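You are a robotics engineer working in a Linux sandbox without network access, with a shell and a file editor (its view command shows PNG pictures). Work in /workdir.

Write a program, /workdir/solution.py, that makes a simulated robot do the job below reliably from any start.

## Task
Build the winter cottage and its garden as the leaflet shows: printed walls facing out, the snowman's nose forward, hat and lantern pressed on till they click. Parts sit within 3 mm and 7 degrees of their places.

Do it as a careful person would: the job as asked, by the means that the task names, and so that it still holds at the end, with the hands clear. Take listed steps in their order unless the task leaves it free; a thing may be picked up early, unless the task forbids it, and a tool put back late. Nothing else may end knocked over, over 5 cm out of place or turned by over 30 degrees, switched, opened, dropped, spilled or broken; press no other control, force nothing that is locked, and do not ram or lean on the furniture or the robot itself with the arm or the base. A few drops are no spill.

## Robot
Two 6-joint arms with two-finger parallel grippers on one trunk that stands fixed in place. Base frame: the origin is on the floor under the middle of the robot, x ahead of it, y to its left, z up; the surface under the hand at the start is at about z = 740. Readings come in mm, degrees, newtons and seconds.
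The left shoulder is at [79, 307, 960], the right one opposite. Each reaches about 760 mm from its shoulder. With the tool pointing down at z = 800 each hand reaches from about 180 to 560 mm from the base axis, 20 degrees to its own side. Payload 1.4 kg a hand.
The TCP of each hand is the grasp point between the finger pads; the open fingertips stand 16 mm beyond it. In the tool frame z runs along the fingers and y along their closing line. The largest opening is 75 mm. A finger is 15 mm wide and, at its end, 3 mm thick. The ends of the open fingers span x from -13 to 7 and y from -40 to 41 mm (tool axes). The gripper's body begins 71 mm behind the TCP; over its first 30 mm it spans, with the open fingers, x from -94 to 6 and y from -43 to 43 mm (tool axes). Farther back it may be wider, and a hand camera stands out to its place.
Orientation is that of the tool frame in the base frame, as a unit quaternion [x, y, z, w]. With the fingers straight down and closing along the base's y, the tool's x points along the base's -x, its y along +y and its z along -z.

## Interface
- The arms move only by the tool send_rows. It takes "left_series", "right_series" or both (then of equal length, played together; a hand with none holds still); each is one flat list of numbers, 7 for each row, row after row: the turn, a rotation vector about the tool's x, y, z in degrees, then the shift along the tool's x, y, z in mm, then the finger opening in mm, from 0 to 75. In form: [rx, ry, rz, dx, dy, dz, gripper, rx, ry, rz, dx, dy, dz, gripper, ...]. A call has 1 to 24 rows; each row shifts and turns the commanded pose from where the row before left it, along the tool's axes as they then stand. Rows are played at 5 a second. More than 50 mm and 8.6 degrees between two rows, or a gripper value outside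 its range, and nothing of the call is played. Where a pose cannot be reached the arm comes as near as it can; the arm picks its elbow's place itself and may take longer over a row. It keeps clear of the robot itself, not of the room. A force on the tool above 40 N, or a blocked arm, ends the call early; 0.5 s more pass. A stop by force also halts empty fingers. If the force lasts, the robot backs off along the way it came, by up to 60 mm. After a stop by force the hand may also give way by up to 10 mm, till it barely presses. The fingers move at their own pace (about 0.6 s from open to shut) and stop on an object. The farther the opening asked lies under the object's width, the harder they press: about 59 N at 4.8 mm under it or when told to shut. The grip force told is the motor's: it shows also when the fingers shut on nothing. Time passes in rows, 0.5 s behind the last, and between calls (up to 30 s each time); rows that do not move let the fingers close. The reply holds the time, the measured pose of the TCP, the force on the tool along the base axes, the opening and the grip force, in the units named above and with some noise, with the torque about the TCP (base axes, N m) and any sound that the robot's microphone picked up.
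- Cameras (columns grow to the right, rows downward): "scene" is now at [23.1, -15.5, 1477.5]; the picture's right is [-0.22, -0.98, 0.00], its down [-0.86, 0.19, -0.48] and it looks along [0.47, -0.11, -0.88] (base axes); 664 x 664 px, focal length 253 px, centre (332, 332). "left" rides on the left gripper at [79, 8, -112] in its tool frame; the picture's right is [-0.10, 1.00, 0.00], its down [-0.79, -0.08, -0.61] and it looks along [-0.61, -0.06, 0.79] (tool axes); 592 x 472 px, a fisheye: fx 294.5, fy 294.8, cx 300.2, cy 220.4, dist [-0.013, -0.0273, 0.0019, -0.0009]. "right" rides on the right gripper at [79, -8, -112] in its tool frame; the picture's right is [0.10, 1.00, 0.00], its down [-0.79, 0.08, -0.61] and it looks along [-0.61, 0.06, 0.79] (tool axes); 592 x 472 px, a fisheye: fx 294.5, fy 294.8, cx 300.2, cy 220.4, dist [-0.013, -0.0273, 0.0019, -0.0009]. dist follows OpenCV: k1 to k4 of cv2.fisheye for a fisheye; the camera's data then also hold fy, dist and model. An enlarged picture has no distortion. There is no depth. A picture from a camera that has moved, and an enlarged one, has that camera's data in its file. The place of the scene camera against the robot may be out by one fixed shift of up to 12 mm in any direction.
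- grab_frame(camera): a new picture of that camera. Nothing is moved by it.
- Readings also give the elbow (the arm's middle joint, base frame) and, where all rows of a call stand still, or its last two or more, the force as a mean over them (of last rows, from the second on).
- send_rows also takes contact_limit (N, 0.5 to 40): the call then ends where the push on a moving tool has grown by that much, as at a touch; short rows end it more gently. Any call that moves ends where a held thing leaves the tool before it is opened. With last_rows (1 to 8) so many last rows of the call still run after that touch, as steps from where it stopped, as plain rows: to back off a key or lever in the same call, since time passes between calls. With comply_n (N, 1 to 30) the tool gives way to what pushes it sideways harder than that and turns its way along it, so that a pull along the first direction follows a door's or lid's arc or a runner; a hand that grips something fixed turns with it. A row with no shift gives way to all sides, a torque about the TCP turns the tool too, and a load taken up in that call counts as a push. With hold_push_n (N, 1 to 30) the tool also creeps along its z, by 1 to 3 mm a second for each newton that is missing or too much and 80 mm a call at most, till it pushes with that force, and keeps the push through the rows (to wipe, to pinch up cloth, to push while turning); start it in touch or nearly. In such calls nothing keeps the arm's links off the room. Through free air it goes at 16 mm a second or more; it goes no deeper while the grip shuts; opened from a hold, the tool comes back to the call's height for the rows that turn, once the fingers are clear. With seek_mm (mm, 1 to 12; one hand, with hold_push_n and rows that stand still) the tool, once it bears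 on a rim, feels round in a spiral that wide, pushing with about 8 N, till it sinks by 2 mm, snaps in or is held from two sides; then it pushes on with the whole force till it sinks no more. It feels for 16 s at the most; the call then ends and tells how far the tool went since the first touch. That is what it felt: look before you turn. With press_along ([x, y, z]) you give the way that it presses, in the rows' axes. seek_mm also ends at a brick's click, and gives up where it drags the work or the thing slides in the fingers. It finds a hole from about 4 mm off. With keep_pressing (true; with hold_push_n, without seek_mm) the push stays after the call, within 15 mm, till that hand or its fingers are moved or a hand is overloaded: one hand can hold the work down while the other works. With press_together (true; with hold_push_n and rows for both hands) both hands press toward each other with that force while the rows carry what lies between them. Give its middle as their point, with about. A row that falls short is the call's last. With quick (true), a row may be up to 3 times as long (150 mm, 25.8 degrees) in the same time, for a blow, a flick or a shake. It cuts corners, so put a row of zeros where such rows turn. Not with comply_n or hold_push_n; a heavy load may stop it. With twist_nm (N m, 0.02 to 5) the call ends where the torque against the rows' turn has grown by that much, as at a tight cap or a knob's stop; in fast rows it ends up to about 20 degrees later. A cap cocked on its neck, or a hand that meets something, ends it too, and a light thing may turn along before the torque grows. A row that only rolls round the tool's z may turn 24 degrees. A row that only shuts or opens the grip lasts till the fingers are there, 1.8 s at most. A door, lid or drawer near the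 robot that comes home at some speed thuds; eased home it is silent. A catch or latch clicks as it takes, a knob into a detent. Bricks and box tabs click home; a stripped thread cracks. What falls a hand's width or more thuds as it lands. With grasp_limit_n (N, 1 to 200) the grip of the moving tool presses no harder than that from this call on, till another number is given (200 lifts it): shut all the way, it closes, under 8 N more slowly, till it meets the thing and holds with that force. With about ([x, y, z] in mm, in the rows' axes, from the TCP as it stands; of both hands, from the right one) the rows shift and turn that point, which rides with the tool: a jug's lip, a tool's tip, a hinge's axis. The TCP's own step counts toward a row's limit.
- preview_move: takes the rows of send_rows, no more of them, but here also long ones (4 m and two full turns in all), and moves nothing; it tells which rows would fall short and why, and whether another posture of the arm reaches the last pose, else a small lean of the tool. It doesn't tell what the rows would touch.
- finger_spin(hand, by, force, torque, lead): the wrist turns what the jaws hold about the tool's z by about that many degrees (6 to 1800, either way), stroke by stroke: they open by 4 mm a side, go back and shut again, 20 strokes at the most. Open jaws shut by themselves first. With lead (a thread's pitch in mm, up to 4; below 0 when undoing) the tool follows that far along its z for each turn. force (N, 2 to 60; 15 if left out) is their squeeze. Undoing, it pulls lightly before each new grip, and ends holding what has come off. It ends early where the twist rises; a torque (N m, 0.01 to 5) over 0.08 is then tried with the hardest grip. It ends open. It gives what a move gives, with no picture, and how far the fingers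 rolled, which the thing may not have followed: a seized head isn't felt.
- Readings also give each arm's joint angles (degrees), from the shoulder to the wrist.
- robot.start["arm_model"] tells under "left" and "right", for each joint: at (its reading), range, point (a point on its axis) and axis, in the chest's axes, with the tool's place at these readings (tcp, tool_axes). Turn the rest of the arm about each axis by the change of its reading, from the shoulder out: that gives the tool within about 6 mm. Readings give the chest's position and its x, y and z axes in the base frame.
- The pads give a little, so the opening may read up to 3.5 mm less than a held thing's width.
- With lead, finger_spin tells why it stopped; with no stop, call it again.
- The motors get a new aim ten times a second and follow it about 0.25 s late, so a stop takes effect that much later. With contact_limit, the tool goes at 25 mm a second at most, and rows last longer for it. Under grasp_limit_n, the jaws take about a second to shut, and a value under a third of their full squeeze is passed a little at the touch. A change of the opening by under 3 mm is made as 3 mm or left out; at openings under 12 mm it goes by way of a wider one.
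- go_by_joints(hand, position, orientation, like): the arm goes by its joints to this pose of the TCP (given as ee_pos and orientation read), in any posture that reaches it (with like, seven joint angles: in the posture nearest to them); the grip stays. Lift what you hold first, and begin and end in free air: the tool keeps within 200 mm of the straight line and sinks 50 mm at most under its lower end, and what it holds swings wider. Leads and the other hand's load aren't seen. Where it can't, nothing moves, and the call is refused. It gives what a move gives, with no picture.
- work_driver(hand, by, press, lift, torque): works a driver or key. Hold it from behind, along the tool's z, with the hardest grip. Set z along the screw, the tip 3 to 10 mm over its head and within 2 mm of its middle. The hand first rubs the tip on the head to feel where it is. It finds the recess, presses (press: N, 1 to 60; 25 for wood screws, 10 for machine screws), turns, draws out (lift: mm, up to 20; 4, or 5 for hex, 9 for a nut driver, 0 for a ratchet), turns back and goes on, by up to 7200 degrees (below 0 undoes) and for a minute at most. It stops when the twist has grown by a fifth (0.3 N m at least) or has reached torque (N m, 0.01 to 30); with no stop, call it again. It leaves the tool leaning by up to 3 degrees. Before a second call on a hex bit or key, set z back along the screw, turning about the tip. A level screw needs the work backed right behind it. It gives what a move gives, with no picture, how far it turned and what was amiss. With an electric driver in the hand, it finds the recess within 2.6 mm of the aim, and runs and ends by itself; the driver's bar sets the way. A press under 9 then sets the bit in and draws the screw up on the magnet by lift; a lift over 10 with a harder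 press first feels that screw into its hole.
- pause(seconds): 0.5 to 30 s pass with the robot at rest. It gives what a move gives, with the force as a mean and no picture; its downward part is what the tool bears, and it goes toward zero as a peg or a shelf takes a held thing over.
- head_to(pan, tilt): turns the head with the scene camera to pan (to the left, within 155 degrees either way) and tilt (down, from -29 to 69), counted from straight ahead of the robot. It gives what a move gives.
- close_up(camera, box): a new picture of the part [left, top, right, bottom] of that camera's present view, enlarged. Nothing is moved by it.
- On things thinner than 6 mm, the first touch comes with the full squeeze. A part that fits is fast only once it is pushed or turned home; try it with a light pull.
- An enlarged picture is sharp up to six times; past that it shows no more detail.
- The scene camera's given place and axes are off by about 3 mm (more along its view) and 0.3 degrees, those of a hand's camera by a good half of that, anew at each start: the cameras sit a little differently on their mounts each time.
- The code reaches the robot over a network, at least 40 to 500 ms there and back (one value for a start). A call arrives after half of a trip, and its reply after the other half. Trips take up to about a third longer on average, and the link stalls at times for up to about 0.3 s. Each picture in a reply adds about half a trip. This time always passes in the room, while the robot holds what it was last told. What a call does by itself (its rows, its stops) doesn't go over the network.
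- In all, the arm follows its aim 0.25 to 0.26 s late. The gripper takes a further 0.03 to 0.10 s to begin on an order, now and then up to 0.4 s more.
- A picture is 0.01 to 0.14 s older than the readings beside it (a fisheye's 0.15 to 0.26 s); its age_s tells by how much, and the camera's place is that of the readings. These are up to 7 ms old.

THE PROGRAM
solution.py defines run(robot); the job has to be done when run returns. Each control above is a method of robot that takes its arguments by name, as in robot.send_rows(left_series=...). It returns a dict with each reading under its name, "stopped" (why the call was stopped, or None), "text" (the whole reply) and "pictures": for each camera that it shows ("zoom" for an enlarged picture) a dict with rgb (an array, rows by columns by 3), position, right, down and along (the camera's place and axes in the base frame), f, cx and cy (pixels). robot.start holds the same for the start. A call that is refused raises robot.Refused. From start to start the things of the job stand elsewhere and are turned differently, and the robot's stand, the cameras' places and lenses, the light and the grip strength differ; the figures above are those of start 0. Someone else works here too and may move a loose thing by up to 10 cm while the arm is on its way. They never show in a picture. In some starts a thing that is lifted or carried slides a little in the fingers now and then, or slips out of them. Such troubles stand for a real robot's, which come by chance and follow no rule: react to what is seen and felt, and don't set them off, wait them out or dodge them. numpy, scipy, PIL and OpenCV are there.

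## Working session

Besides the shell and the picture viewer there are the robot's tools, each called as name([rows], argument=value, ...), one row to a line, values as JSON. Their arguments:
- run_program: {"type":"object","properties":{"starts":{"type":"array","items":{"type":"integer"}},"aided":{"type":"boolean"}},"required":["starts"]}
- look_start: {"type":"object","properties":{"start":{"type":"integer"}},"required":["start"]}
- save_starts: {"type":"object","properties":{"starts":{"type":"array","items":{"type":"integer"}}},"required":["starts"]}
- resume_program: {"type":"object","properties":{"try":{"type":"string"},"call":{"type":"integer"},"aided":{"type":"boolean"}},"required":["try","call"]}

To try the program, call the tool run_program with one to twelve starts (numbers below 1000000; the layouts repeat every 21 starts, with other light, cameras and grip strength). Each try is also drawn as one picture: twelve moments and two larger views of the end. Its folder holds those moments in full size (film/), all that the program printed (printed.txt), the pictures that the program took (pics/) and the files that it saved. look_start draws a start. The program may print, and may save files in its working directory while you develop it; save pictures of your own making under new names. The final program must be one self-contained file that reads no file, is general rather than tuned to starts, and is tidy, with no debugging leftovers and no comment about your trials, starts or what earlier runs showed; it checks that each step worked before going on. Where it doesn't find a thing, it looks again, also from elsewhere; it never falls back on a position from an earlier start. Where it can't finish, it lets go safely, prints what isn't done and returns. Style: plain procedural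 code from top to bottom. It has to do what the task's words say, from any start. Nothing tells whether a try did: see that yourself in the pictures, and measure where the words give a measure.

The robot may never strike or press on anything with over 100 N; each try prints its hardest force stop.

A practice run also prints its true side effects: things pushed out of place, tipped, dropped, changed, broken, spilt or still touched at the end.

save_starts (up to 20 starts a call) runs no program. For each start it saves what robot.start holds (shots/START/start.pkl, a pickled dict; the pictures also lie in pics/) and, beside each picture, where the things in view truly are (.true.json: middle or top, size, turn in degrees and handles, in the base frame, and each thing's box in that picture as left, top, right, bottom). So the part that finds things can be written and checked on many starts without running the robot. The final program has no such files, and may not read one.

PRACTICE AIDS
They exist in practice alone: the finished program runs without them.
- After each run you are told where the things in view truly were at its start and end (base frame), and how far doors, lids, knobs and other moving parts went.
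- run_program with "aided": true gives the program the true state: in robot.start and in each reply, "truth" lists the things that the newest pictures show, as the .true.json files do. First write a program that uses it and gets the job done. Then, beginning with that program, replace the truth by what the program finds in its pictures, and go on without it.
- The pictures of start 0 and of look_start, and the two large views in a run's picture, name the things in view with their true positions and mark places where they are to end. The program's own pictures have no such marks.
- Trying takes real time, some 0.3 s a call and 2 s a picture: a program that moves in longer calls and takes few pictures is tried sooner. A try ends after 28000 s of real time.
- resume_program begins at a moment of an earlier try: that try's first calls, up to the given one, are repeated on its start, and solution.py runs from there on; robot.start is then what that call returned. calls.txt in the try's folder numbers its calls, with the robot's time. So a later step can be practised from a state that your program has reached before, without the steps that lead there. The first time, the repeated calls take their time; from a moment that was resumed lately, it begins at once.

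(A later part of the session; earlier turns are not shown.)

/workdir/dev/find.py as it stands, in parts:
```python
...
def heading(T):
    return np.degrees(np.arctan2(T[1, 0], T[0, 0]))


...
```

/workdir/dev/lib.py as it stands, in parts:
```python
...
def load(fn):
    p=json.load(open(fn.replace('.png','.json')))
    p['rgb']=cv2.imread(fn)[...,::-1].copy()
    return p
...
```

```bash
cd /workdir/dev; cat base_exp.py e2.py; cat /tmp/s4.py; ls /tmp/*.py /tmp/*.pkl; ls ../runs ../pics
```

```text
import pickle, time
DOWN = np.diag([-1.0, 1, -1])
def rows_to(A, B, w, n=None):
    d = inv(A) @ B
    rv = rotvec(d[:3, :3])
    if n is None:
        n = int(max(1, np.ceil(np.linalg.norm(d[:3, 3]) / 45), np.ceil(np.degrees(np.linalg.norm(rv)) / 8)))
    out = []; P = A
    for k in range(1, n + 1):
        Q = A @ pose(rot(rv * k / n), d[:3, 3] * k / n)
        s = inv(P) @ Q
        out += [float(v) for v in np.degrees(rotvec(s[:3, :3]))] + [float(v) for v in s[:3, 3]] + [w]
        P = Q
    return out
def proj(p,X):
    d=np.array(X,float)-p['position']
    return np.array([p['cx']+p['f']*(d@p['right'])/(d@p['along']),p['cy']+p['f']*(d@p['down'])/(d@p['along'])])
def project(p,X):
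    d=np.array(X,float)-p['position']
    x,y,z=d@p['right'],d@p['down'],d@p['along']
    if p.get('model')=='fisheye':
        r=np.hypot(x,y);t=np.arctan2(r,z);k=p['dist']
        s=t*(1+k[0]*t**2+k[1]*t**4+k[2]*t**6+k[3]*t**8)/np.maximum(r,1e-9)
    else: s=1/z
    return np.stack([p['cx']+p['f']*x*s,p['cy']+p.get('fy',p['f'])*y*s],-1)
class X:
    def __init__(s,robot):
        s.robot=robot;s.cmd={h:read_pose(robot.start,h) for h in SIDE};s.w={h:75 for h in SIDE};s.log=[];s.last=robot.start
    def keep(s,tag,r):
        r2=dict(r);r2['pictures']={k:{a:b for a,b in v.items() if a!='rgb'} for k,v in r['pictures'].items()}
        s.log.append((tag,r2,{h:s.cmd[h].copy() for h in SIDE}))
        if 't' in r: s.last=r
        return r
    def go(s,h,B,n=None,w=None,tag='go',**k):
        if w is not None: s.w[h]=w
        rows=rows_to(s.cmd[h],B,s.w[h],n)
        s.cmd[h]=B
        for i in range(0,len(rows),7*24):
            r=s.keep(tag,s.robot.send_rows(**{h+'_series':rows[i:i+7*24]},**k))
        if r['stopped']: print(tag,'stopped',r['stopped'])
        return r
    def frame(s,cam,tag='frame'):
        return s.keep(tag,s.robot.grab_frame(camera=cam))['pictures'][cam]
    def zoom(s,cam,box,tag='zoom'):
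        return s.keep(tag,s.robot.close_up(camera=cam,box=[int(v) for v in box]))['pictures']['zoom']
    def save(s): pickle.dump(s.log,open('log.pkl','wb'))
def tool_at(h,P,tilt,roll=0,daz=0,off=(0,0,0)):
    az=np.degrees(np.arctan2(P[1]-300*SIDE[h],P[0]-60))+daz
    R=turn('z',az)@turn('y',-tilt)@DOWN@turn('z',roll)
    return pose(R,np.array(P,float)-R@np.array(off,float))
def run(robot):
    cmd={h:read_pose(robot.start,h) for h in SIDE}
    tg={h:pose(turn('z',SIDE[h]*55)@DOWN,(200,SIDE[h]*500,1000)) for h in SIDE}
    robot.send_rows(**{h+'_series':rows_to(cmd[h],tg[h],75,14) for h in SIDE})
    robot.head_to(pan=0,tilt=60)
    r=robot.grab_frame(camera='scene')
    p=r['pictures']['scene']
    log=[r]
    for X in [(580,260,750),(580,-60,750),(580,-380,750),(310,260,750),(310,-60,750),(310,-380,750)]:
        c=proj(p,X); hw=p['f']*0.25
        r=robot.close_up(camera='scene',box=[int(c[0]-hw),int(c[1]-hw),int(c[0]+hw),int(c[1]+hw)])
        log.append(r)
    for r in log:
        for q in r['pictures'].values(): q.pop('rgb')
    pickle.dump(log,open('log.pkl','wb'))
import sys,time;sys.path.insert(0,'/workdir/dev')
from lib import *
F=kit_shapes();cells={}
names={'cottage roof':'roof','battery tea light':'tea light','green paper tree':'green tree','teal paper tree':'teal tree','gold paper tree':'gold tree','snowman body':'snowman body','snowman head':'snowman head','door gable':'door gable'}
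for i in (map(int,sys.argv[1:]) if len(sys.argv)>1 else range(20)):
    v,w=survey_views(i);cell={'forms':F,'things':{}};t=time.time();L=layout(i)
    T=find_base(cell,v);b=[t for t in L if 'base' in t['name']][0]
    TB=pose(turn('z',heading(T)),b['centre'][:2]+[758]);D=TB@inv(T);v['T']=D@v['T'];w['T']=D@w['T']
    add_thing(cell,'base','base',TB);find_rack(cell,v);find_holder(cell,v);find_leaflet(cell,w)
    s='%d %.1fs b%.0f/%.0f'%(i,time.time()-t,heading(T),b['yaw'])
    for k in ['roof','green tree','teal tree','snowman body','tea light','gold tree','snowman head','lamp post','lantern','hat']:
        add_thing(cell,k,k,None);sc,T,on=find_part(cell,v,k);cell['things'][k].update(T=T if sc>0.25 else None,on=on)
        s+=' %s %.2f%s'%(k.split()[-1][:4] if 'snow' in k else k[:4],sc,'H' if on else 'L' if T is not None and T[2,2]<.9 else '')
    for t_ in L:
        if t_['name'] in names:
            th=cell['things'][names[t_['name']]]
            if th['T'] is None: s+=' MISS';continue
            e=np.linalg.norm(apply(th['T'],th['form']['centre'])[:2]-t_['centre'][:2]);ye=(heading(th['T'])-t_['yaw']+180)%360-180
            if th['kind']=='roof': ye=(ye+90)%180-90
            if e>3 or (th['kind'] not in ROUND and abs(ye)>5): s+=' ERR %s %.0fmm %.0fdeg'%(th['kind'],e,ye)
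    print(s,'%.1fs'%(time.time()-t));cells[i]={k:(th['kind'],th['T'],th['on']) for k,th in cell['things'].items()}
    if len(sys.argv)>1:
        im=None
        for th in standing(cell).values(): im=draw(v,visible_marks(th['form'],th['T'],v['T'][:3,3]),1,im=im)
        cv2.imwrite('/workdir/pics/a.png',im[:900])
if len(sys.argv)==1: pickle.dump(cells,open('/tmp/cells.pkl','wb'))
/tmp/D.pkl
/tmp/c.py
/tmp/c2.py
/tmp/cal.pkl
/tmp/cells.pkl
/tmp/h.py
/tmp/j.py
/tmp/j2.py
/tmp/k.py
/tmp/m.py
/tmp/ov.py
/tmp/p.py
/tmp/p2.py
/tmp/p3.py
/tmp/parts.pkl
/tmp/poses.pkl
/tmp/r.py
/tmp/reach.py
/tmp/s1.py
/tmp/s2.py
/tmp/s3.py
/tmp/s4.py
/tmp/s5.py
/tmp/t.py
../pics:
a.png
b.png
base1.png
base12.png
base13.png
base5.png
ov1.png
ov2.png
w4.png
w8.png

../runs:
002_start0
003_start0
004_start1
004_start12
004_start13
004_start2
004_start3
004_start5
004_start6
004_start7
005_start1
006_start13
007_start13
008_start13
008_start34
008_start55
008_start76
009_start0
010_start0
010_start10
010_start11
010_start14
010_start15
010_start16
010_start17
010_start18
010_start19
010_start4
010_start8
010_start9
```

```bash
cd /workdir; python3 /tmp/s4.py 0; cat dev/e3.py dev/e6.py; cat /tmp/c2.py; ls runs/009_start0 runs/009_start0/pics
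```

```text
0 1.7s b-89/-89 roof 0.92 gree 0.79 teal 0.78 body 0.68 tea  0.62 gold 0.73 head 0.66 lamp 0.64 lant 0.55L hat 0.70 5.3s
def run(robot):
    x=X(robot)
    h='right'
    def view(h,P,tilt,off,hw,tag,daz=0):
        T=tool_at(h,P,tilt,0,daz,off)
        U=T.copy();U[2,3]=max(T[2,3],900)
        V=x.cmd[h].copy();V[2,3]=max(V[2,3],900)
        x.go(h,V);x.go(h,U);x.go(h,T)
        p=x.frame(h,tag)
        c=project(p,P)
        z=x.zoom(h,[max(0,c[0]-hw*1.25),max(0,c[1]-hw),c[0]+hw*1.25,c[1]+hw],tag)
        print(tag,inverse(h,T).round(0),c,z['f'],z['cx'],z['cy'],z['along'],p['along'],z['rgb'].shape)
    view(h,(357,-258,747),30,(40,0,50),45,'lantern')
    view(h,(352,-195,775),35,(30,0,70),90,'lamp')
    view(h,(367,-106,750),30,(40,0,50),45,'head')
    view(h,(346,5,755),35,(40,0,50),70,'tea')
    view(h,(655,-264,772),40,(30,0,70),80,'body')
    view(h,(633,-190,748),30,(30,0,60),45,'hat')
    view(h,(663,-372,780),40,(30,0,80),90,'teal')
    view(h,(444,-515,770),35,(30,0,70),80,'gold')
    view(h,(475,-340,775),35,(30,0,70),100,'posts')
    x.go(h,pose(turn('z',-55)@DOWN,(200,-500,1000)))
    h='left'
    view(h,(381,185,778),30,(30,0,90),150,'roof')
    view(h,(489,84,770),35,(30,0,70),110,'fence',20)
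    x.save()
def run(robot):
    x=X(robot)
    def show(tag,r,h):
        T=read_pose(r,h)
        print(tag,'t',r['t'],'pos',T[:3,3],'cmd-read',(x.cmd[h][:3,3]-T[:3,3]).round(1),'F',r[h+'_contact_force'],'w',r[h+'_width'],r[h+'_grip_force'],r['stopped'])
    def zz(P,hw=45):
        c=project(robot.start['pictures']['scene'],P)
        x.zoom('scene',[c[0]-hw,c[1]-hw,c[0]+hw,c[1]+hw])
    try:
        h='left'
        zz((540,140,760))
        R=turn('z',-10)@turn('y',-25)@DOWN
        x.go(h,pose(R,(500,262,900)),w=0)
        r=x.go(h,pose(R,(500,262,775)));show('hover',r,h)
        for z in (765,755,745,735):
            r=x.go(h,pose(R,(500,262,z)),n=2);show('press%d'%z,r,h)
        r=x.go(h,pose(R,(500,262,765)),n=2);show('up',r,h)
        for y in (250,240,230,220,210):
            r=x.go(h,pose(R,(500,y,765)),n=2);show('push%d'%y,r,h)
        r=x.go(h,pose(R,(500,262,765)),n=3);show('back',r,h)
        r=x.go(h,pose(R,(500,262,790)),n=3);show('up',r,h)
        r=x.go(h,pose(R,(500,262,730)),n=12,contact_limit=8);show('contact',r,h);print(r['text'])
        r=x.keep('p',robot.pause(seconds=1));show('pause',r,h)
        B=x.cmd[h].copy();B[2,3]+=60
        r=x.go(h,B,n=4);show('up60',r,h)
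        B=pose(R,(500,262,860));x.cmd[h]=B
        r=x.keep('j',robot.go_by_joints(hand=h,position=list(B[:3,3]),orientation=list(Rotation.from_matrix(R).as_quat())));show('joints',r,h);print(r['text'])
        B=pose(R,(500,262,880));r=x.go(h,B);show('up20',r,h)
        B=pose(R,(500,262,860));r=x.go(h,B);show('down20',r,h)
        x.go(h,pose(turn('z',20)@DOWN,(300,450,1000)))
        zz((540,140,760))
        h='right'
        R=turn('z',10)@turn('y',-25)@DOWN
        x.go(h,pose(R,(415,-60,900)),w=0)
        r=x.go(h,pose(R,(415,-60,765)));show('hover',r,h)
        for X_ in (425,435,445,455):
            r=x.go(h,pose(R,(X_,-60,765)),n=2);show('push%d'%X_,r,h)
        r=x.go(h,pose(R,(415,-60,765)),n=2)
        x.go(h,pose(R,(415,-60,900)))
        x.go(h,pose(turn('z',-55)@DOWN,(200,-500,1000)))
        zz((530,-130,760),60)
    finally: x.save()
import sys,time;sys.path.insert(0,'/workdir/dev')
from lib import *
B=base_shape()
TB=pose(turn('z',-90),(470,-60,758))
for st in (34,55):
  prev=None
  for tag,cam,p,r,c,fn in runpics(f'/workdir/runs/008_start{st}'):
    v=make_view(p);Tt=read_pose(r,cam)
    scr=[(hand_shape(cam,75),Tt,2)]
    fm=lambda view,T:visible_marks(B,T,view['T'][:3,3],scr)
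    piv=Tt[:3,3]-180*Tt[:3,2]
    f=fit([v],fm,TB,piv,spread(6,3))
    f=fit([v],fm,f['T'],piv,spread(6,3),False)
    C=TB@inv(f['T'])@v['T']
    q=best_joints(r,cam);Tt=forward(cam,q)
    if prev is None: prev=inv(v['T'])@Tt
    Ttrue=C@prev
    print(st,'%.2f'%f['share'],Ttrue[:3,3]-Tt[:3,3],inverse(cam,Ttrue)-q,q-inverse(cam,c[cam]))
runs/009_start0:
calls.txt
film
film.png
log.pkl
pics
printed.txt
solution.py

runs/009_start0/pics:
000_left.json
000_left.png
000_right.json
000_right.png
000_scene.json
000_scene.png
001_zoom.json
001_zoom.png
027_zoom.json
027_zoom.png
040_zoom.json
040_zoom.png
```

View /workdir/pics/a.png

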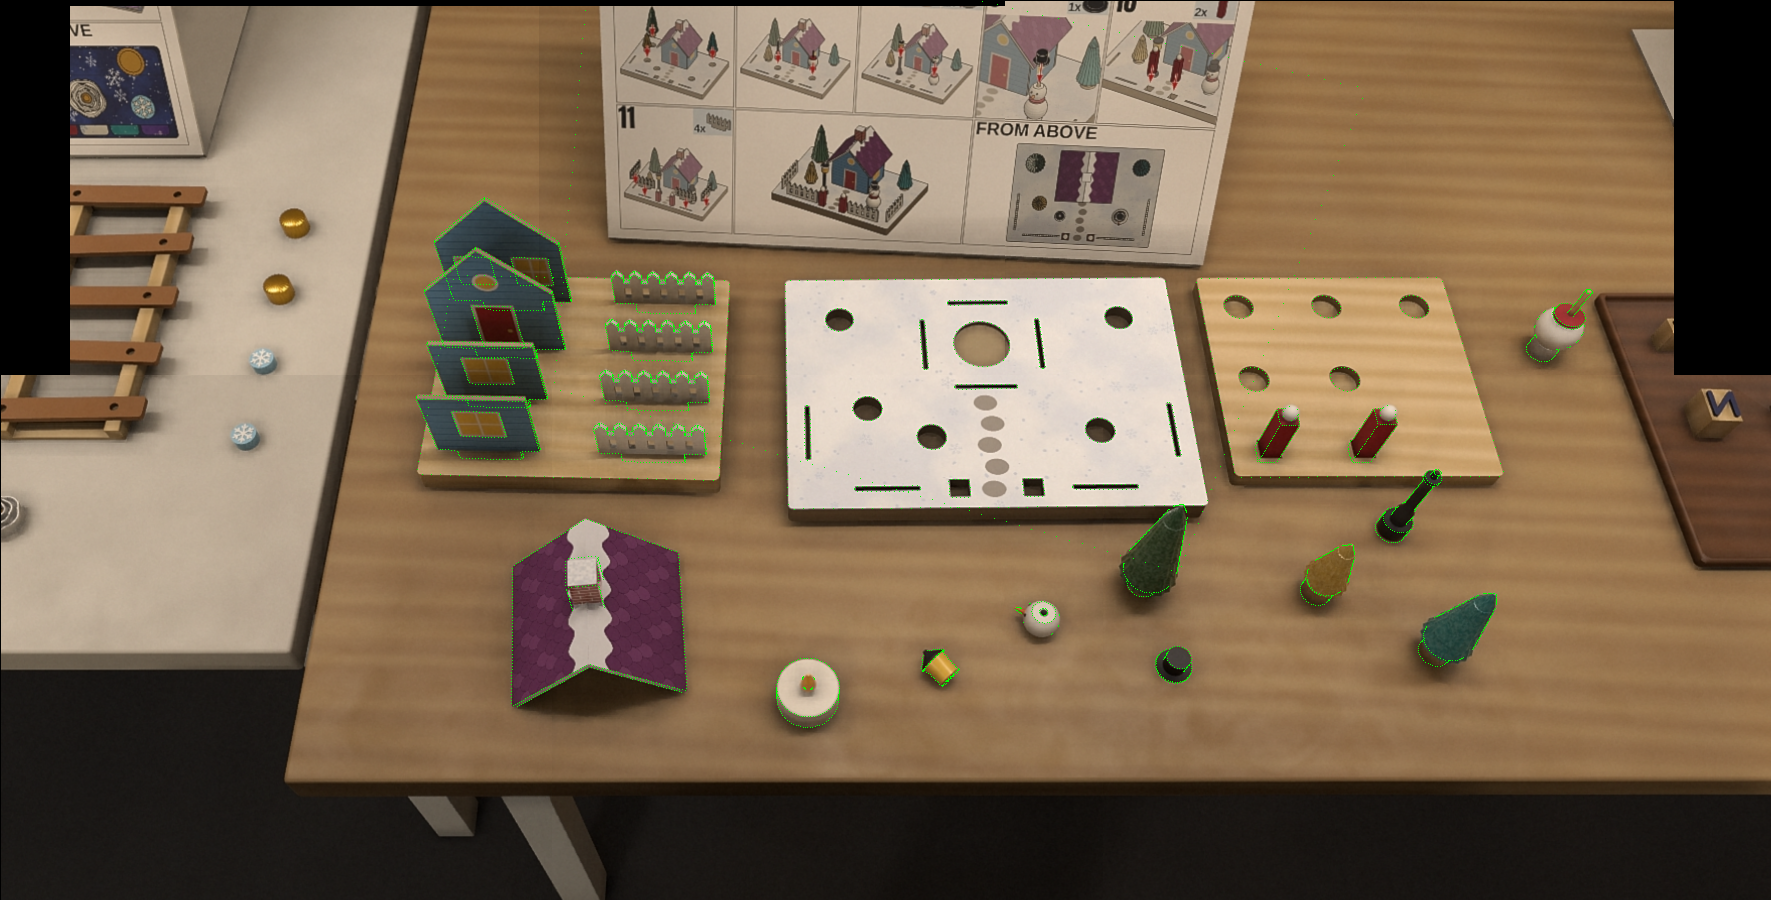

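```bash
cd /workdir; cat runs/009_start0/printed.txt; python3 - <<'E'
import pickle,numpy as np,sys
sys.path.insert(0,'/workdir/dev')
from lib import *
C=pickle.load(open('/tmp/cells.pkl','rb'))
for i in range(20):
    c=C[i]
    print(i,' '.join('%s(%.0f,%.0f%s)'%(k.replace('snowman ','').replace(' tree','').replace(' post','').replace(' light',''),v[1][0,3],v[1][1,3],(',%.0f'%heading(v[1]) if k in('base','rack','holder','roof','snowman head','leaflet') else '')+('H' if v[2]=='holder' else '')) if v[1] is not None else k+'?' for k,v in c.items() if v[2]!='rack' and not k.startswith('gate')))
E
```

```text
hover t 3.3 pos [503.7 264.8 783.6] cmd-read [-3.7 -2.8 -8.6] F [-1.8, 0.5, 2.7] w 0.0 44.0 None
press765 t 4.4 pos [503.5 264.5 772.6] cmd-read [-3.5 -2.5 -7.6] F [0.0, 0.1, 2.1] w 0.0 44.0 None
press755 t 5.4 pos [504.3 263.6 763.5] cmd-read [-4.3 -1.6 -8.5] F [-0.8, 1.5, 3.6] w 0.0 44.1 None
press745 t 6.4 pos [504.4 264.1 762.6] cmd-read [ -4.4  -2.1 -17.6] F [-1.1, 1.1, 9.8] w 0.0 44.2 None
press735 t 7.5 pos [504.5 263.9 761.3] cmd-read [ -4.5  -1.9 -26.3] F [-5.9, 1.6, 13.9] w 0.0 44.3 None
up t 8.5 pos [504.7 263.9 764.7] cmd-read [-4.7 -1.9  0.3] F [2.7, 0.4, -1.1] w 0.0 44.0 None
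push250 t 9.6 pos [504.  259.5 764.6] cmd-read [-4.  -9.5  0.4] F [-1.9, 2.2, -1.0] w 0.0 43.7 None
push240 t 10.6 pos [502.1 244.6 764.6] cmd-read [-2.1 -4.6  0.4] F [-2.2, 1.0, -0.4] w 0.0 44.1 None
push230 t 11.7 pos [501.4 238.3 765.4] cmd-read [-1.4 -8.3 -0.4] F [-6.8, 4.2, 1.6] w 0.0 44.2 None
push220 t 12.7 pos [503.1 226.9 768.3] cmd-read [-3.1 -6.9 -3.3] F [-0.8, 3.1, 1.7] w 0.0 43.7 None
push210 t 13.8 pos [502.2 215.6 769.1] cmd-read [-2.2 -5.6 -4.1] F [-4.8, 3.3, 3.2] w 0.0 44.3 None
back t 15.1 pos [501.9 261.3 765.7] cmd-read [-1.9  0.7 -0.7] F [6.3, -1.6, -1.9] w 0.0 44.1 None
up t 16.3 pos [495.8 262.5 781.3] cmd-read [ 4.2 -0.5  8.7] F [1.6, -2.2, -3.5] w 0.0 44.1 None
go stopped stopped in row 10 (left hand): the force on the tool changed by as much as was asked; the commanded pose now lies on the row's line, as far along as the tool got
contact t 19.0 pos [503.9 261.2 764.4] cmd-read [ -3.9   0.8 -34.4] F [0.3, -1.0, 0.5] w 0.0 44.3 stopped in row 10 (left hand): the force on the tool changed by as much as was asked; the commanded pose now lies on the row's line, as far along as the tool got
t: 19.0
left_ee_pos: [503.9, 261.2, 764.4]
left_orientation: [0.082, 0.971, -0.015, 0.222]
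left_contact_force: [0.3, -1.0, 0.5]
left_torque: [-0.01, 0.06, 0.0]
left_width: 0.0
left_grip_force: 44.3
left_joint angles: [4.8, 39.7, 0.0, 104.3, 10.4, 88.3, -4.5]
left_elbow: [247.9, 284.0, 1162.8]
right_ee_pos: [330.8, -219.6, 983.7]
right_orientation: [0.001, 1.0, -0.003, 0.005]
right_contact_force: [0.0, 0.0, 0.0]
right_torque: [0.0, -0.05, 0.01]
right_width: 74.9
right_grip_force: 0.2
right_joint angles: [14.6, 11.0, 0.0, 91.4, 77.0, 90.5, 14.7]
right_elbow: [127.9, -281.9, 1218.9]
left joints allow a turn about the tool's z of: [110.0, -120.0]
chest position: [0.1, -0.1, 959.9]
chest axes: [[1.0, 0.0, 0.0], [0.0, 1.0, 0.0], [0.0, 0.0, 1.0]]
head pan, tilt: [-12.7, 61.4]
stopped in row 10 (left hand): the force on the tool changed by as much as was asked; the commanded pose now lies on the row's line, as far along as the tool got
pause t 20.6 pos [503.9 261.2 764.4] cmd-read [ -3.9   0.8 -34.4] F [-0.3, 0.5, 0.5] w 0.0 44.0 None
up60 t 22.1 pos [498.  261.7 811.7] cmd-read [  2.    0.3 -21.7] F [4.7, -0.8, -3.6] w 0.0 44.2 None
joints t 23.0 pos [497.1 262.5 851.1] cmd-read [ 2.9 -0.5  8.9] F [-2.0, -0.7, -4.3] w 0.0 44.0 None
t: 23.0
left_ee_pos: [497.1, 262.5, 851.1]
left_orientation: [0.083, 0.975, -0.015, 0.206]
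left_contact_force: [-2.0, -0.7, -4.3]
left_torque: [0.0, -0.1, 0.04]
left_width: 0.0
left_grip_force: 44.0
left_joint angles: [4.7, 29.6, 0.0, 97.7, 28.8, 88.2, -4.7]
left_elbow: [209.8, 287.9, 1190.0]
right_ee_pos: [330.8, -219.5, 983.7]
right_orientation: [0.0, 1.0, -0.003, 0.005]
right_contact_force: [0.9, 0.4, 0.0]
right_torque: [0.0, 0.05, -0.02]
right_width: 74.9
right_grip_force: 0.0
right_joint angles: [14.6, 11.0, 0.0, 91.4, 77.0, 90.5, 14.7]
right_elbow: [127.9, -281.9, 1218.9]
chest position: [0.1, -0.1, 959.9]
chest axes: [[1.0, 0.0, 0.0], [0.0, 1.0, 0.0], [0.0, 0.0, 1.0]]
head pan, tilt: [-12.7, 61.4]
up20 t 23.9 pos [496.6 261.8 869.8] cmd-read [ 3.4  0.2 10.2] F [-1.4, 0.3, -4.5] w 0.0 43.9 None
down20 t 24.7 pos [503.2 262.5 866.9] cmd-read [-3.2 -0.5 -6.9] F [6.1, 0.2, 1.9] w 0.0 44.5 None
hover t 29.9 pos [418.2 -57.4 773. ] cmd-read [-3.2 -2.6 -8. ] F [-0.2, -1.4, 2.3] w 0.0 45.4 None
push425 t 31.0 pos [423.2 -59.1 768.2] cmd-read [ 1.8 -0.9 -3.2] F [-4.8, -2.5, 0.7] w 0.0 45.0 None
push435 t 32.0 pos [429.3 -58.8 769.3] cmd-read [ 5.7 -1.2 -4.3] F [-7.2, -3.0, 2.6] w 0.0 45.7 None
push445 t 33.1 pos [430.4 -58.9 769.9] cmd-read [14.6 -1.1 -4.9] F [-8.9, -3.0, 4.5] w 0.0 44.8 None
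push455 t 34.1 pos [431.2 -59.2 770.4] cmd-read [23.8 -0.8 -5.4] F [-11.4, -2.9, 6.1] w 0.0 45.3 None
0 base(529,-127,-89) rack(542,139,-91) holder(545,-365,-90) leaflet(472,-40,-109) roof(365,116,-85) green(395,-215) teal(350,-383) body(571,-509) tea(321,-9) gold(389,-320) head(368,-149,155) lamp(433,-375) lantern(330,-93) hat(341,-226)
1 base(503,-128,-87) rack(549,136,-89) holder(543,-365,-90) leaflet(727,-57,-101) roof(382,186,-55) green(654,-513) teal(661,-372) body(654,-265) tea(347,5) gold(443,-516) head(369,-104,-30) lamp(352,-191) lantern(353,-255) hat(637,-194)
2 base(436,-49,-96) rack(440,207,-87) holder(451,-303,-90) leaflet(608,-100,-101) roof(260,193,93) green(292,-321) teal(305,-235) body(308,-400) tea(249,28) gold(654,-399) snowman head? lamp(507,-304H) lantern(247,-56) hat(198,-248)
3 base(396,-67,-97) rack(448,211,-85) holder(444,-315,-90) leaflet(613,48,-93) roof(252,167,-99) green(654,-246) teal(596,-475) body(581,-237) tea(224,-160) gold(388,-435) head(243,1,-93) lamp post? lantern(323,-267) hat(227,-355)
4 base(370,-60,-90) rack(432,221,-92) holder(396,-315,-90) leaflet(565,22,-95) roof(231,148,99) green(239,-374) teal(503,-461) body(508,-35) tea(264,292) gold(534,-318) head(226,-174,87) lamp(660,-262) lantern(216,-36) hat(241,25)
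5 base(442,-62,-92) rack(502,205,-100) holder(495,-315,-90) leaflet(658,-81,-97) roof(332,156,102) green(554,-461) teal(551,-315H) body(390,-359) tea(364,258) gold(626,-359) head(302,35,-23) lamp(319,-204) lantern(310,-259) hat(376,-232)
6 base(530,119,3) rack(554,348,-95) holder(557,-183,-92) leaflet(715,59,-97) roof(359,314,-97) green(627,-23) teal(566,-35) body(337,136) tea(323,-51) gold(394,-215) head(413,-157,-122) lamp(712,-243) lantern(440,434) hat(421,-27)
7 base(368,-23,-93) rack(415,252,-98) holder(424,-291,-87) leaflet(543,-29,-101) roof(219,222,116) green(200,-283) teal(502,-102) body(508,-431) tea(190,113) gold(276,-295) head(218,-223,76) lamp(493,0) lantern(225,-35) hat(229,-174)
8 base(453,-69,-98) rack(481,215,-92) holder(443,-316,-91) leaflet(604,-67,-85) roof(270,182,-98) green(499,-257H) teal(280,-378) body(560,-467) tea(281,-51) gold(603,-338) head(242,-254,-9) lamp(675,-353) lantern(325,-238) hat(352,-438)
9 base(490,-67,-89) rack(500,209,-87) holder(495,-315,-90) leaflet(687,-67,-102) roof(312,246,-158) green(349,-266) teal(342,-186) body(678,-372) tea(314,54) gold(604,-296) head(320,-45,-162) lamp(653,-424) lantern(294,-299) hat(300,-128)
10 base(370,-60,-90) rack(410,211,-92) holder(410,-331,-85) leaflet(569,-103,-99) roof(224,217,-177) green(498,-93) teal(576,-372) body(371,-460) tea(219,92) gold(201,-234) head(288,113,143) lamp(287,-292) lantern(296,-249) hat(333,-23)
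11 base(499,-114,-85) rack(520,173,-89) holder(495,-365,-90) leaflet(706,-66,-114) roof(355,183,-54) green(604,-487) teal(262,-241) body(623,-320) tea(356,-204) gold(494,-513) head(362,-363,28) lamp(622,-424) lantern(254,-85) hat(335,-476)
12 base(475,-145,-87) rack(504,119,-89) holder(495,-415,-90) leaflet(690,-163,-87) roof(327,119,62) green(611,-339) teal(365,-347) body(713,-482) tea(272,-36) gold(310,-276) head(611,-203,151) lamp(306,-217) lantern(332,-53) hat(271,-429)
13 base(470,-60,-90) rack(497,206,-90) holder(495,-315,-90) leaflet(695,84,-106) roof(301,184,-17) green(594,-190) teal(693,-324) body(712,-446) tea(330,13) gold(319,-209) head(357,-356,155) lamp(527,-432) lantern(328,-26) hat(372,-226)
14 base(520,-110,-90) rack(571,148,-91) holder(545,-365,-90) leaflet(752,-105,-115) roof(405,135,-106) green(637,-483) teal(341,-201) body(455,-428) tea(352,-49) gold(691,-415) head(358,-137,140) lamp(438,-266) lantern(649,-19) hat(356,-319)
15 base(489,-45,-92) rack(492,203,-88) holder(494,-315,-90) leaflet(676,-49,-99) roof(331,194,-66) green(347,-324) teal(359,-245) body(675,-349) tea(296,-10) gold(564,-472) head(265,46,138) lamp(288,-72) lantern(326,-115) hat(294,-297)
16 base(438,4,-91) rack(501,252,-91) holder(495,-264,-90) leaflet(642,21,-104) roof(323,235,-118) green(272,-223) teal(550,-264H) body(331,-224) tea(286,-152) gold(666,-259) head(342,-314,57) lamp(481,-395) lantern(573,-51) hat(273,-16)
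17 base(497,-57,-94) rack(522,212,-94) holder(521,-324,-95) leaflet(608,-49,-83) roof(334,143,93) green(634,-456) teal(682,-304) body(351,-190) tea(313,244) gold(366,-413) head(307,-85,-113) lamp(350,-312) lantern(358,-261) hat(306,-130)
18 base(454,-72,-94) rack(446,224,-91) holder(445,-315,-90) leaflet(586,-57,-89) roof(261,118,-87) green(285,-231) teal(270,-311) body(445,-455) tea(308,216) gold(577,-327) head(236,-391,-80) lamp(578,-437) lantern(231,-84) hat(281,4)
19 base(418,-12,-89) rack(463,270,-92) holder(444,-265,-90) leaflet(604,94,-98) roof(289,293,-58) green(238,-230) teal(611,-196) body(629,-318) tea(270,100) gold(218,-118) head(217,49,1) lamp(593,-383) lantern(224,-73) hat(236,-18)
```

```bash
cd /workdir; head -12 runs/009_start0/calls.txt | cut -c1-250; cat runs/009_start0/pics/001_zoom.json; cat runs/009_start0/pics/000_right.json; python3 - <<'E'
import json
for t in json.load(open('/workdir/shots/1/pics/000_scene.true.json'))['things']: print({k:v for k,v in t.items() if k!='box'})
E
cat /tmp/j2.py | head -60
```

```text
1 0.1 s close_up
2 2.0 s send_rows
3 3.3 s send_rows
4 4.4 s send_rows
5 5.4 s send_rows
6 6.4 s send_rows
7 7.5 s send_rows
8 8.5 s send_rows
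9 9.6 s send_rows
10 10.6 s send_rows
11 11.7 s send_rows
12 12.7 s send_rows
{"position": [23.1, -15.5, 1477.5], "right": [-0.2192, -0.9757, 0.0], "down": [-0.8564, 0.1924, -0.4792], "along": [0.4675, -0.105, -0.8777], "f": 1864.3, "cx": 914.8, "cy": 486.9, "age_s": 0.04}{"position": [250.6, -226.6, 1095.9], "right": [-0.0977, 0.9952, -0.0071], "down": [0.7799, 0.081, 0.6205], "along": [0.6182, 0.0552, -0.7842], "f": 294.5, "cx": 300.2, "cy": 220.4, "fy": 294.8, "dist": [-0.013, -0.0273, 0.0019, -0.0009], "model": "fisheye", "age_s": 0.183}{'name': 'snowy garden base', 'centre': [503.0, -128.0, 749.0], 'size': [260.0, 180.0, 18.0], 'yaw': -87.0, 'tilt': 0, 'foot_top_z': [740.0, 758.0]}
{'name': 'door gable', 'centre': [568.0, 189.0, 800.0], 'size': [80.0, 3.0, 108.0], 'yaw': -89.0, 'tilt': 0, 'foot_top_z': [746.0, 854.0]}
{'name': 'window gable', 'centre': [608.0, 189.0, 800.0], 'size': [80.0, 3.0, 108.0], 'yaw': -89.0, 'tilt': 0, 'foot_top_z': [746.0, 854.0]}
{'name': 'side wall', 'centre': [488.0, 188.0, 780.0], 'size': [65.0, 3.0, 66.0], 'yaw': -89.0, 'tilt': 0, 'foot_top_z': [746.0, 813.0]}
{'name': 'side wall', 'centre': [528.0, 188.0, 780.0], 'size': [65.0, 3.0, 66.0], 'yaw': -89.0, 'tilt': 0, 'foot_top_z': [746.0, 813.0]}
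{'name': 'picket fence', 'centre': [489.0, 84.0, 767.0], 'size': [68.0, 3.0, 40.0], 'yaw': -89.0, 'tilt': 0, 'foot_top_z': [746.0, 787.0]}
{'name': 'picket fence', 'centre': [529.0, 84.0, 767.0], 'size': [68.0, 3.0, 40.0], 'yaw': -89.0, 'tilt': 0, 'foot_top_z': [746.0, 787.0]}
{'name': 'picket fence', 'centre': [569.0, 85.0, 767.0], 'size': [68.0, 3.0, 40.0], 'yaw': -89.0, 'tilt': 0, 'foot_top_z': [746.0, 787.0]}
{'name': 'picket fence', 'centre': [609.0, 85.0, 767.0], 'size': [68.0, 3.0, 40.0], 'yaw': -89.0, 'tilt': 0, 'foot_top_z': [746.0, 787.0]}
{'name': 'cottage roof', 'centre': [381.0, 185.0, 778.0], 'size': [102.0, 92.0, 75.0], 'yaw': 125.0, 'tilt': 0, 'foot_top_z': [740.0, 815.0]}
{'name': 'battery tea light', 'centre': [346.0, 5.0, 758.0], 'size': [36.0, 36.0, 36.0], 'yaw': -36.0, 'tilt': 0, 'foot_top_z': [740.0, 776.0]}
{'name': 'green paper tree', 'centre': [655.0, -512.0, 788.0], 'size': [32.0, 32.0, 97.0], 'yaw': -41.0, 'tilt': 0, 'foot_top_z': [740.0, 837.0]}
{'name': 'teal paper tree', 'centre': [663.0, -372.0, 779.0], 'size': [28.0, 28.0, 79.0], 'yaw': 60.0, 'tilt': 0, 'foot_top_z': [740.0, 819.0]}
{'name': 'gold paper tree', 'centre': [444.0, -515.0, 770.0], 'size': [24.0, 24.0, 61.0], 'yaw': 63.0, 'tilt': 0, 'foot_top_z': [740.0, 801.0]}
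{'name': 'snowman body', 'centre': [655.0, -264.0, 772.0], 'size': [29.0, 29.0, 64.0], 'yaw': 173.0, 'tilt': 0, 'foot_top_z': [740.0, 803.0]}
{'name': 'snowman head', 'centre': [367.0, -106.0, 749.0], 'size': [22.0, 28.0, 17.0], 'yaw': -27.0, 'tilt': 0, 'foot_top_z': [740.0, 757.0]}
import sys,time;sys.path.insert(0,'/workdir/dev')
from lib import *
from collections import defaultdict
S=defaultdict(list)
for st in [13,34,55,76]:
  L=pickle.load(open(f'runs/008_start{st}/log.pkl','rb'))
  for h in SIDE:
    D=[(tag,inverse(h,c[h]),best_joints(r,h),read_pose(r,h),c[h]) for tag,r,c in L if 'right_ee_pos' in r and tag!='go']
    loc=defaultdict(list)
    for a,b in zip(D,D[1:]):
        for j in range(6):
            m=b[2][j]-a[2][j]
            if b[0].startswith('rand') and abs(m)>0.25: loc[b[0],j,int(np.sign(m))].append(b[1][j]-b[2][j])
        if b[0].startswith('dither'): loc[b[0]].append(np.r_[b[2]-b[1],b[3][:3,3]-b[4][:3,3]])
        if b[0]=='wait': S['wait'].append(b[3][:3,3]-a[3][:3,3])
    for k,v in loc.items(): S[k].append((np.mean(v,0),np.std(v,0,ddof=1) if len(v)>1 else 0))
for t in('rand1','rand4'):
  for j in range(6):
    print(t,j,*['%+d mean %.2f (between %.2f) sd %.2f |'%(s,np.mean([v[0] for v in S[t,j,s]]),np.std([v[0] for v in S[t,j,s]]),np.mean([v[1] for v in S[t,j,s]])) for s in(1,-1)])
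for t in('dither0','dither1'):
    print(t,np.mean([v[0] for v in S[t]],0),'\n between',np.std([v[0] for v in S[t]],0),'\n sd',np.mean([v[1] for v in S[t]],0))
print('wait',np.std(S['wait'],0))
L=pickle.load(open(f'runs/008_start13/log.pkl','rb'))
for tag,r,c in L[8:26]:
    h='right';print(inverse(h,c[h]),r['right_joint angles'],r['right_elbow'],(read_pose(r,h)-c[h])[:3,3],r['right_contact_force'])
```

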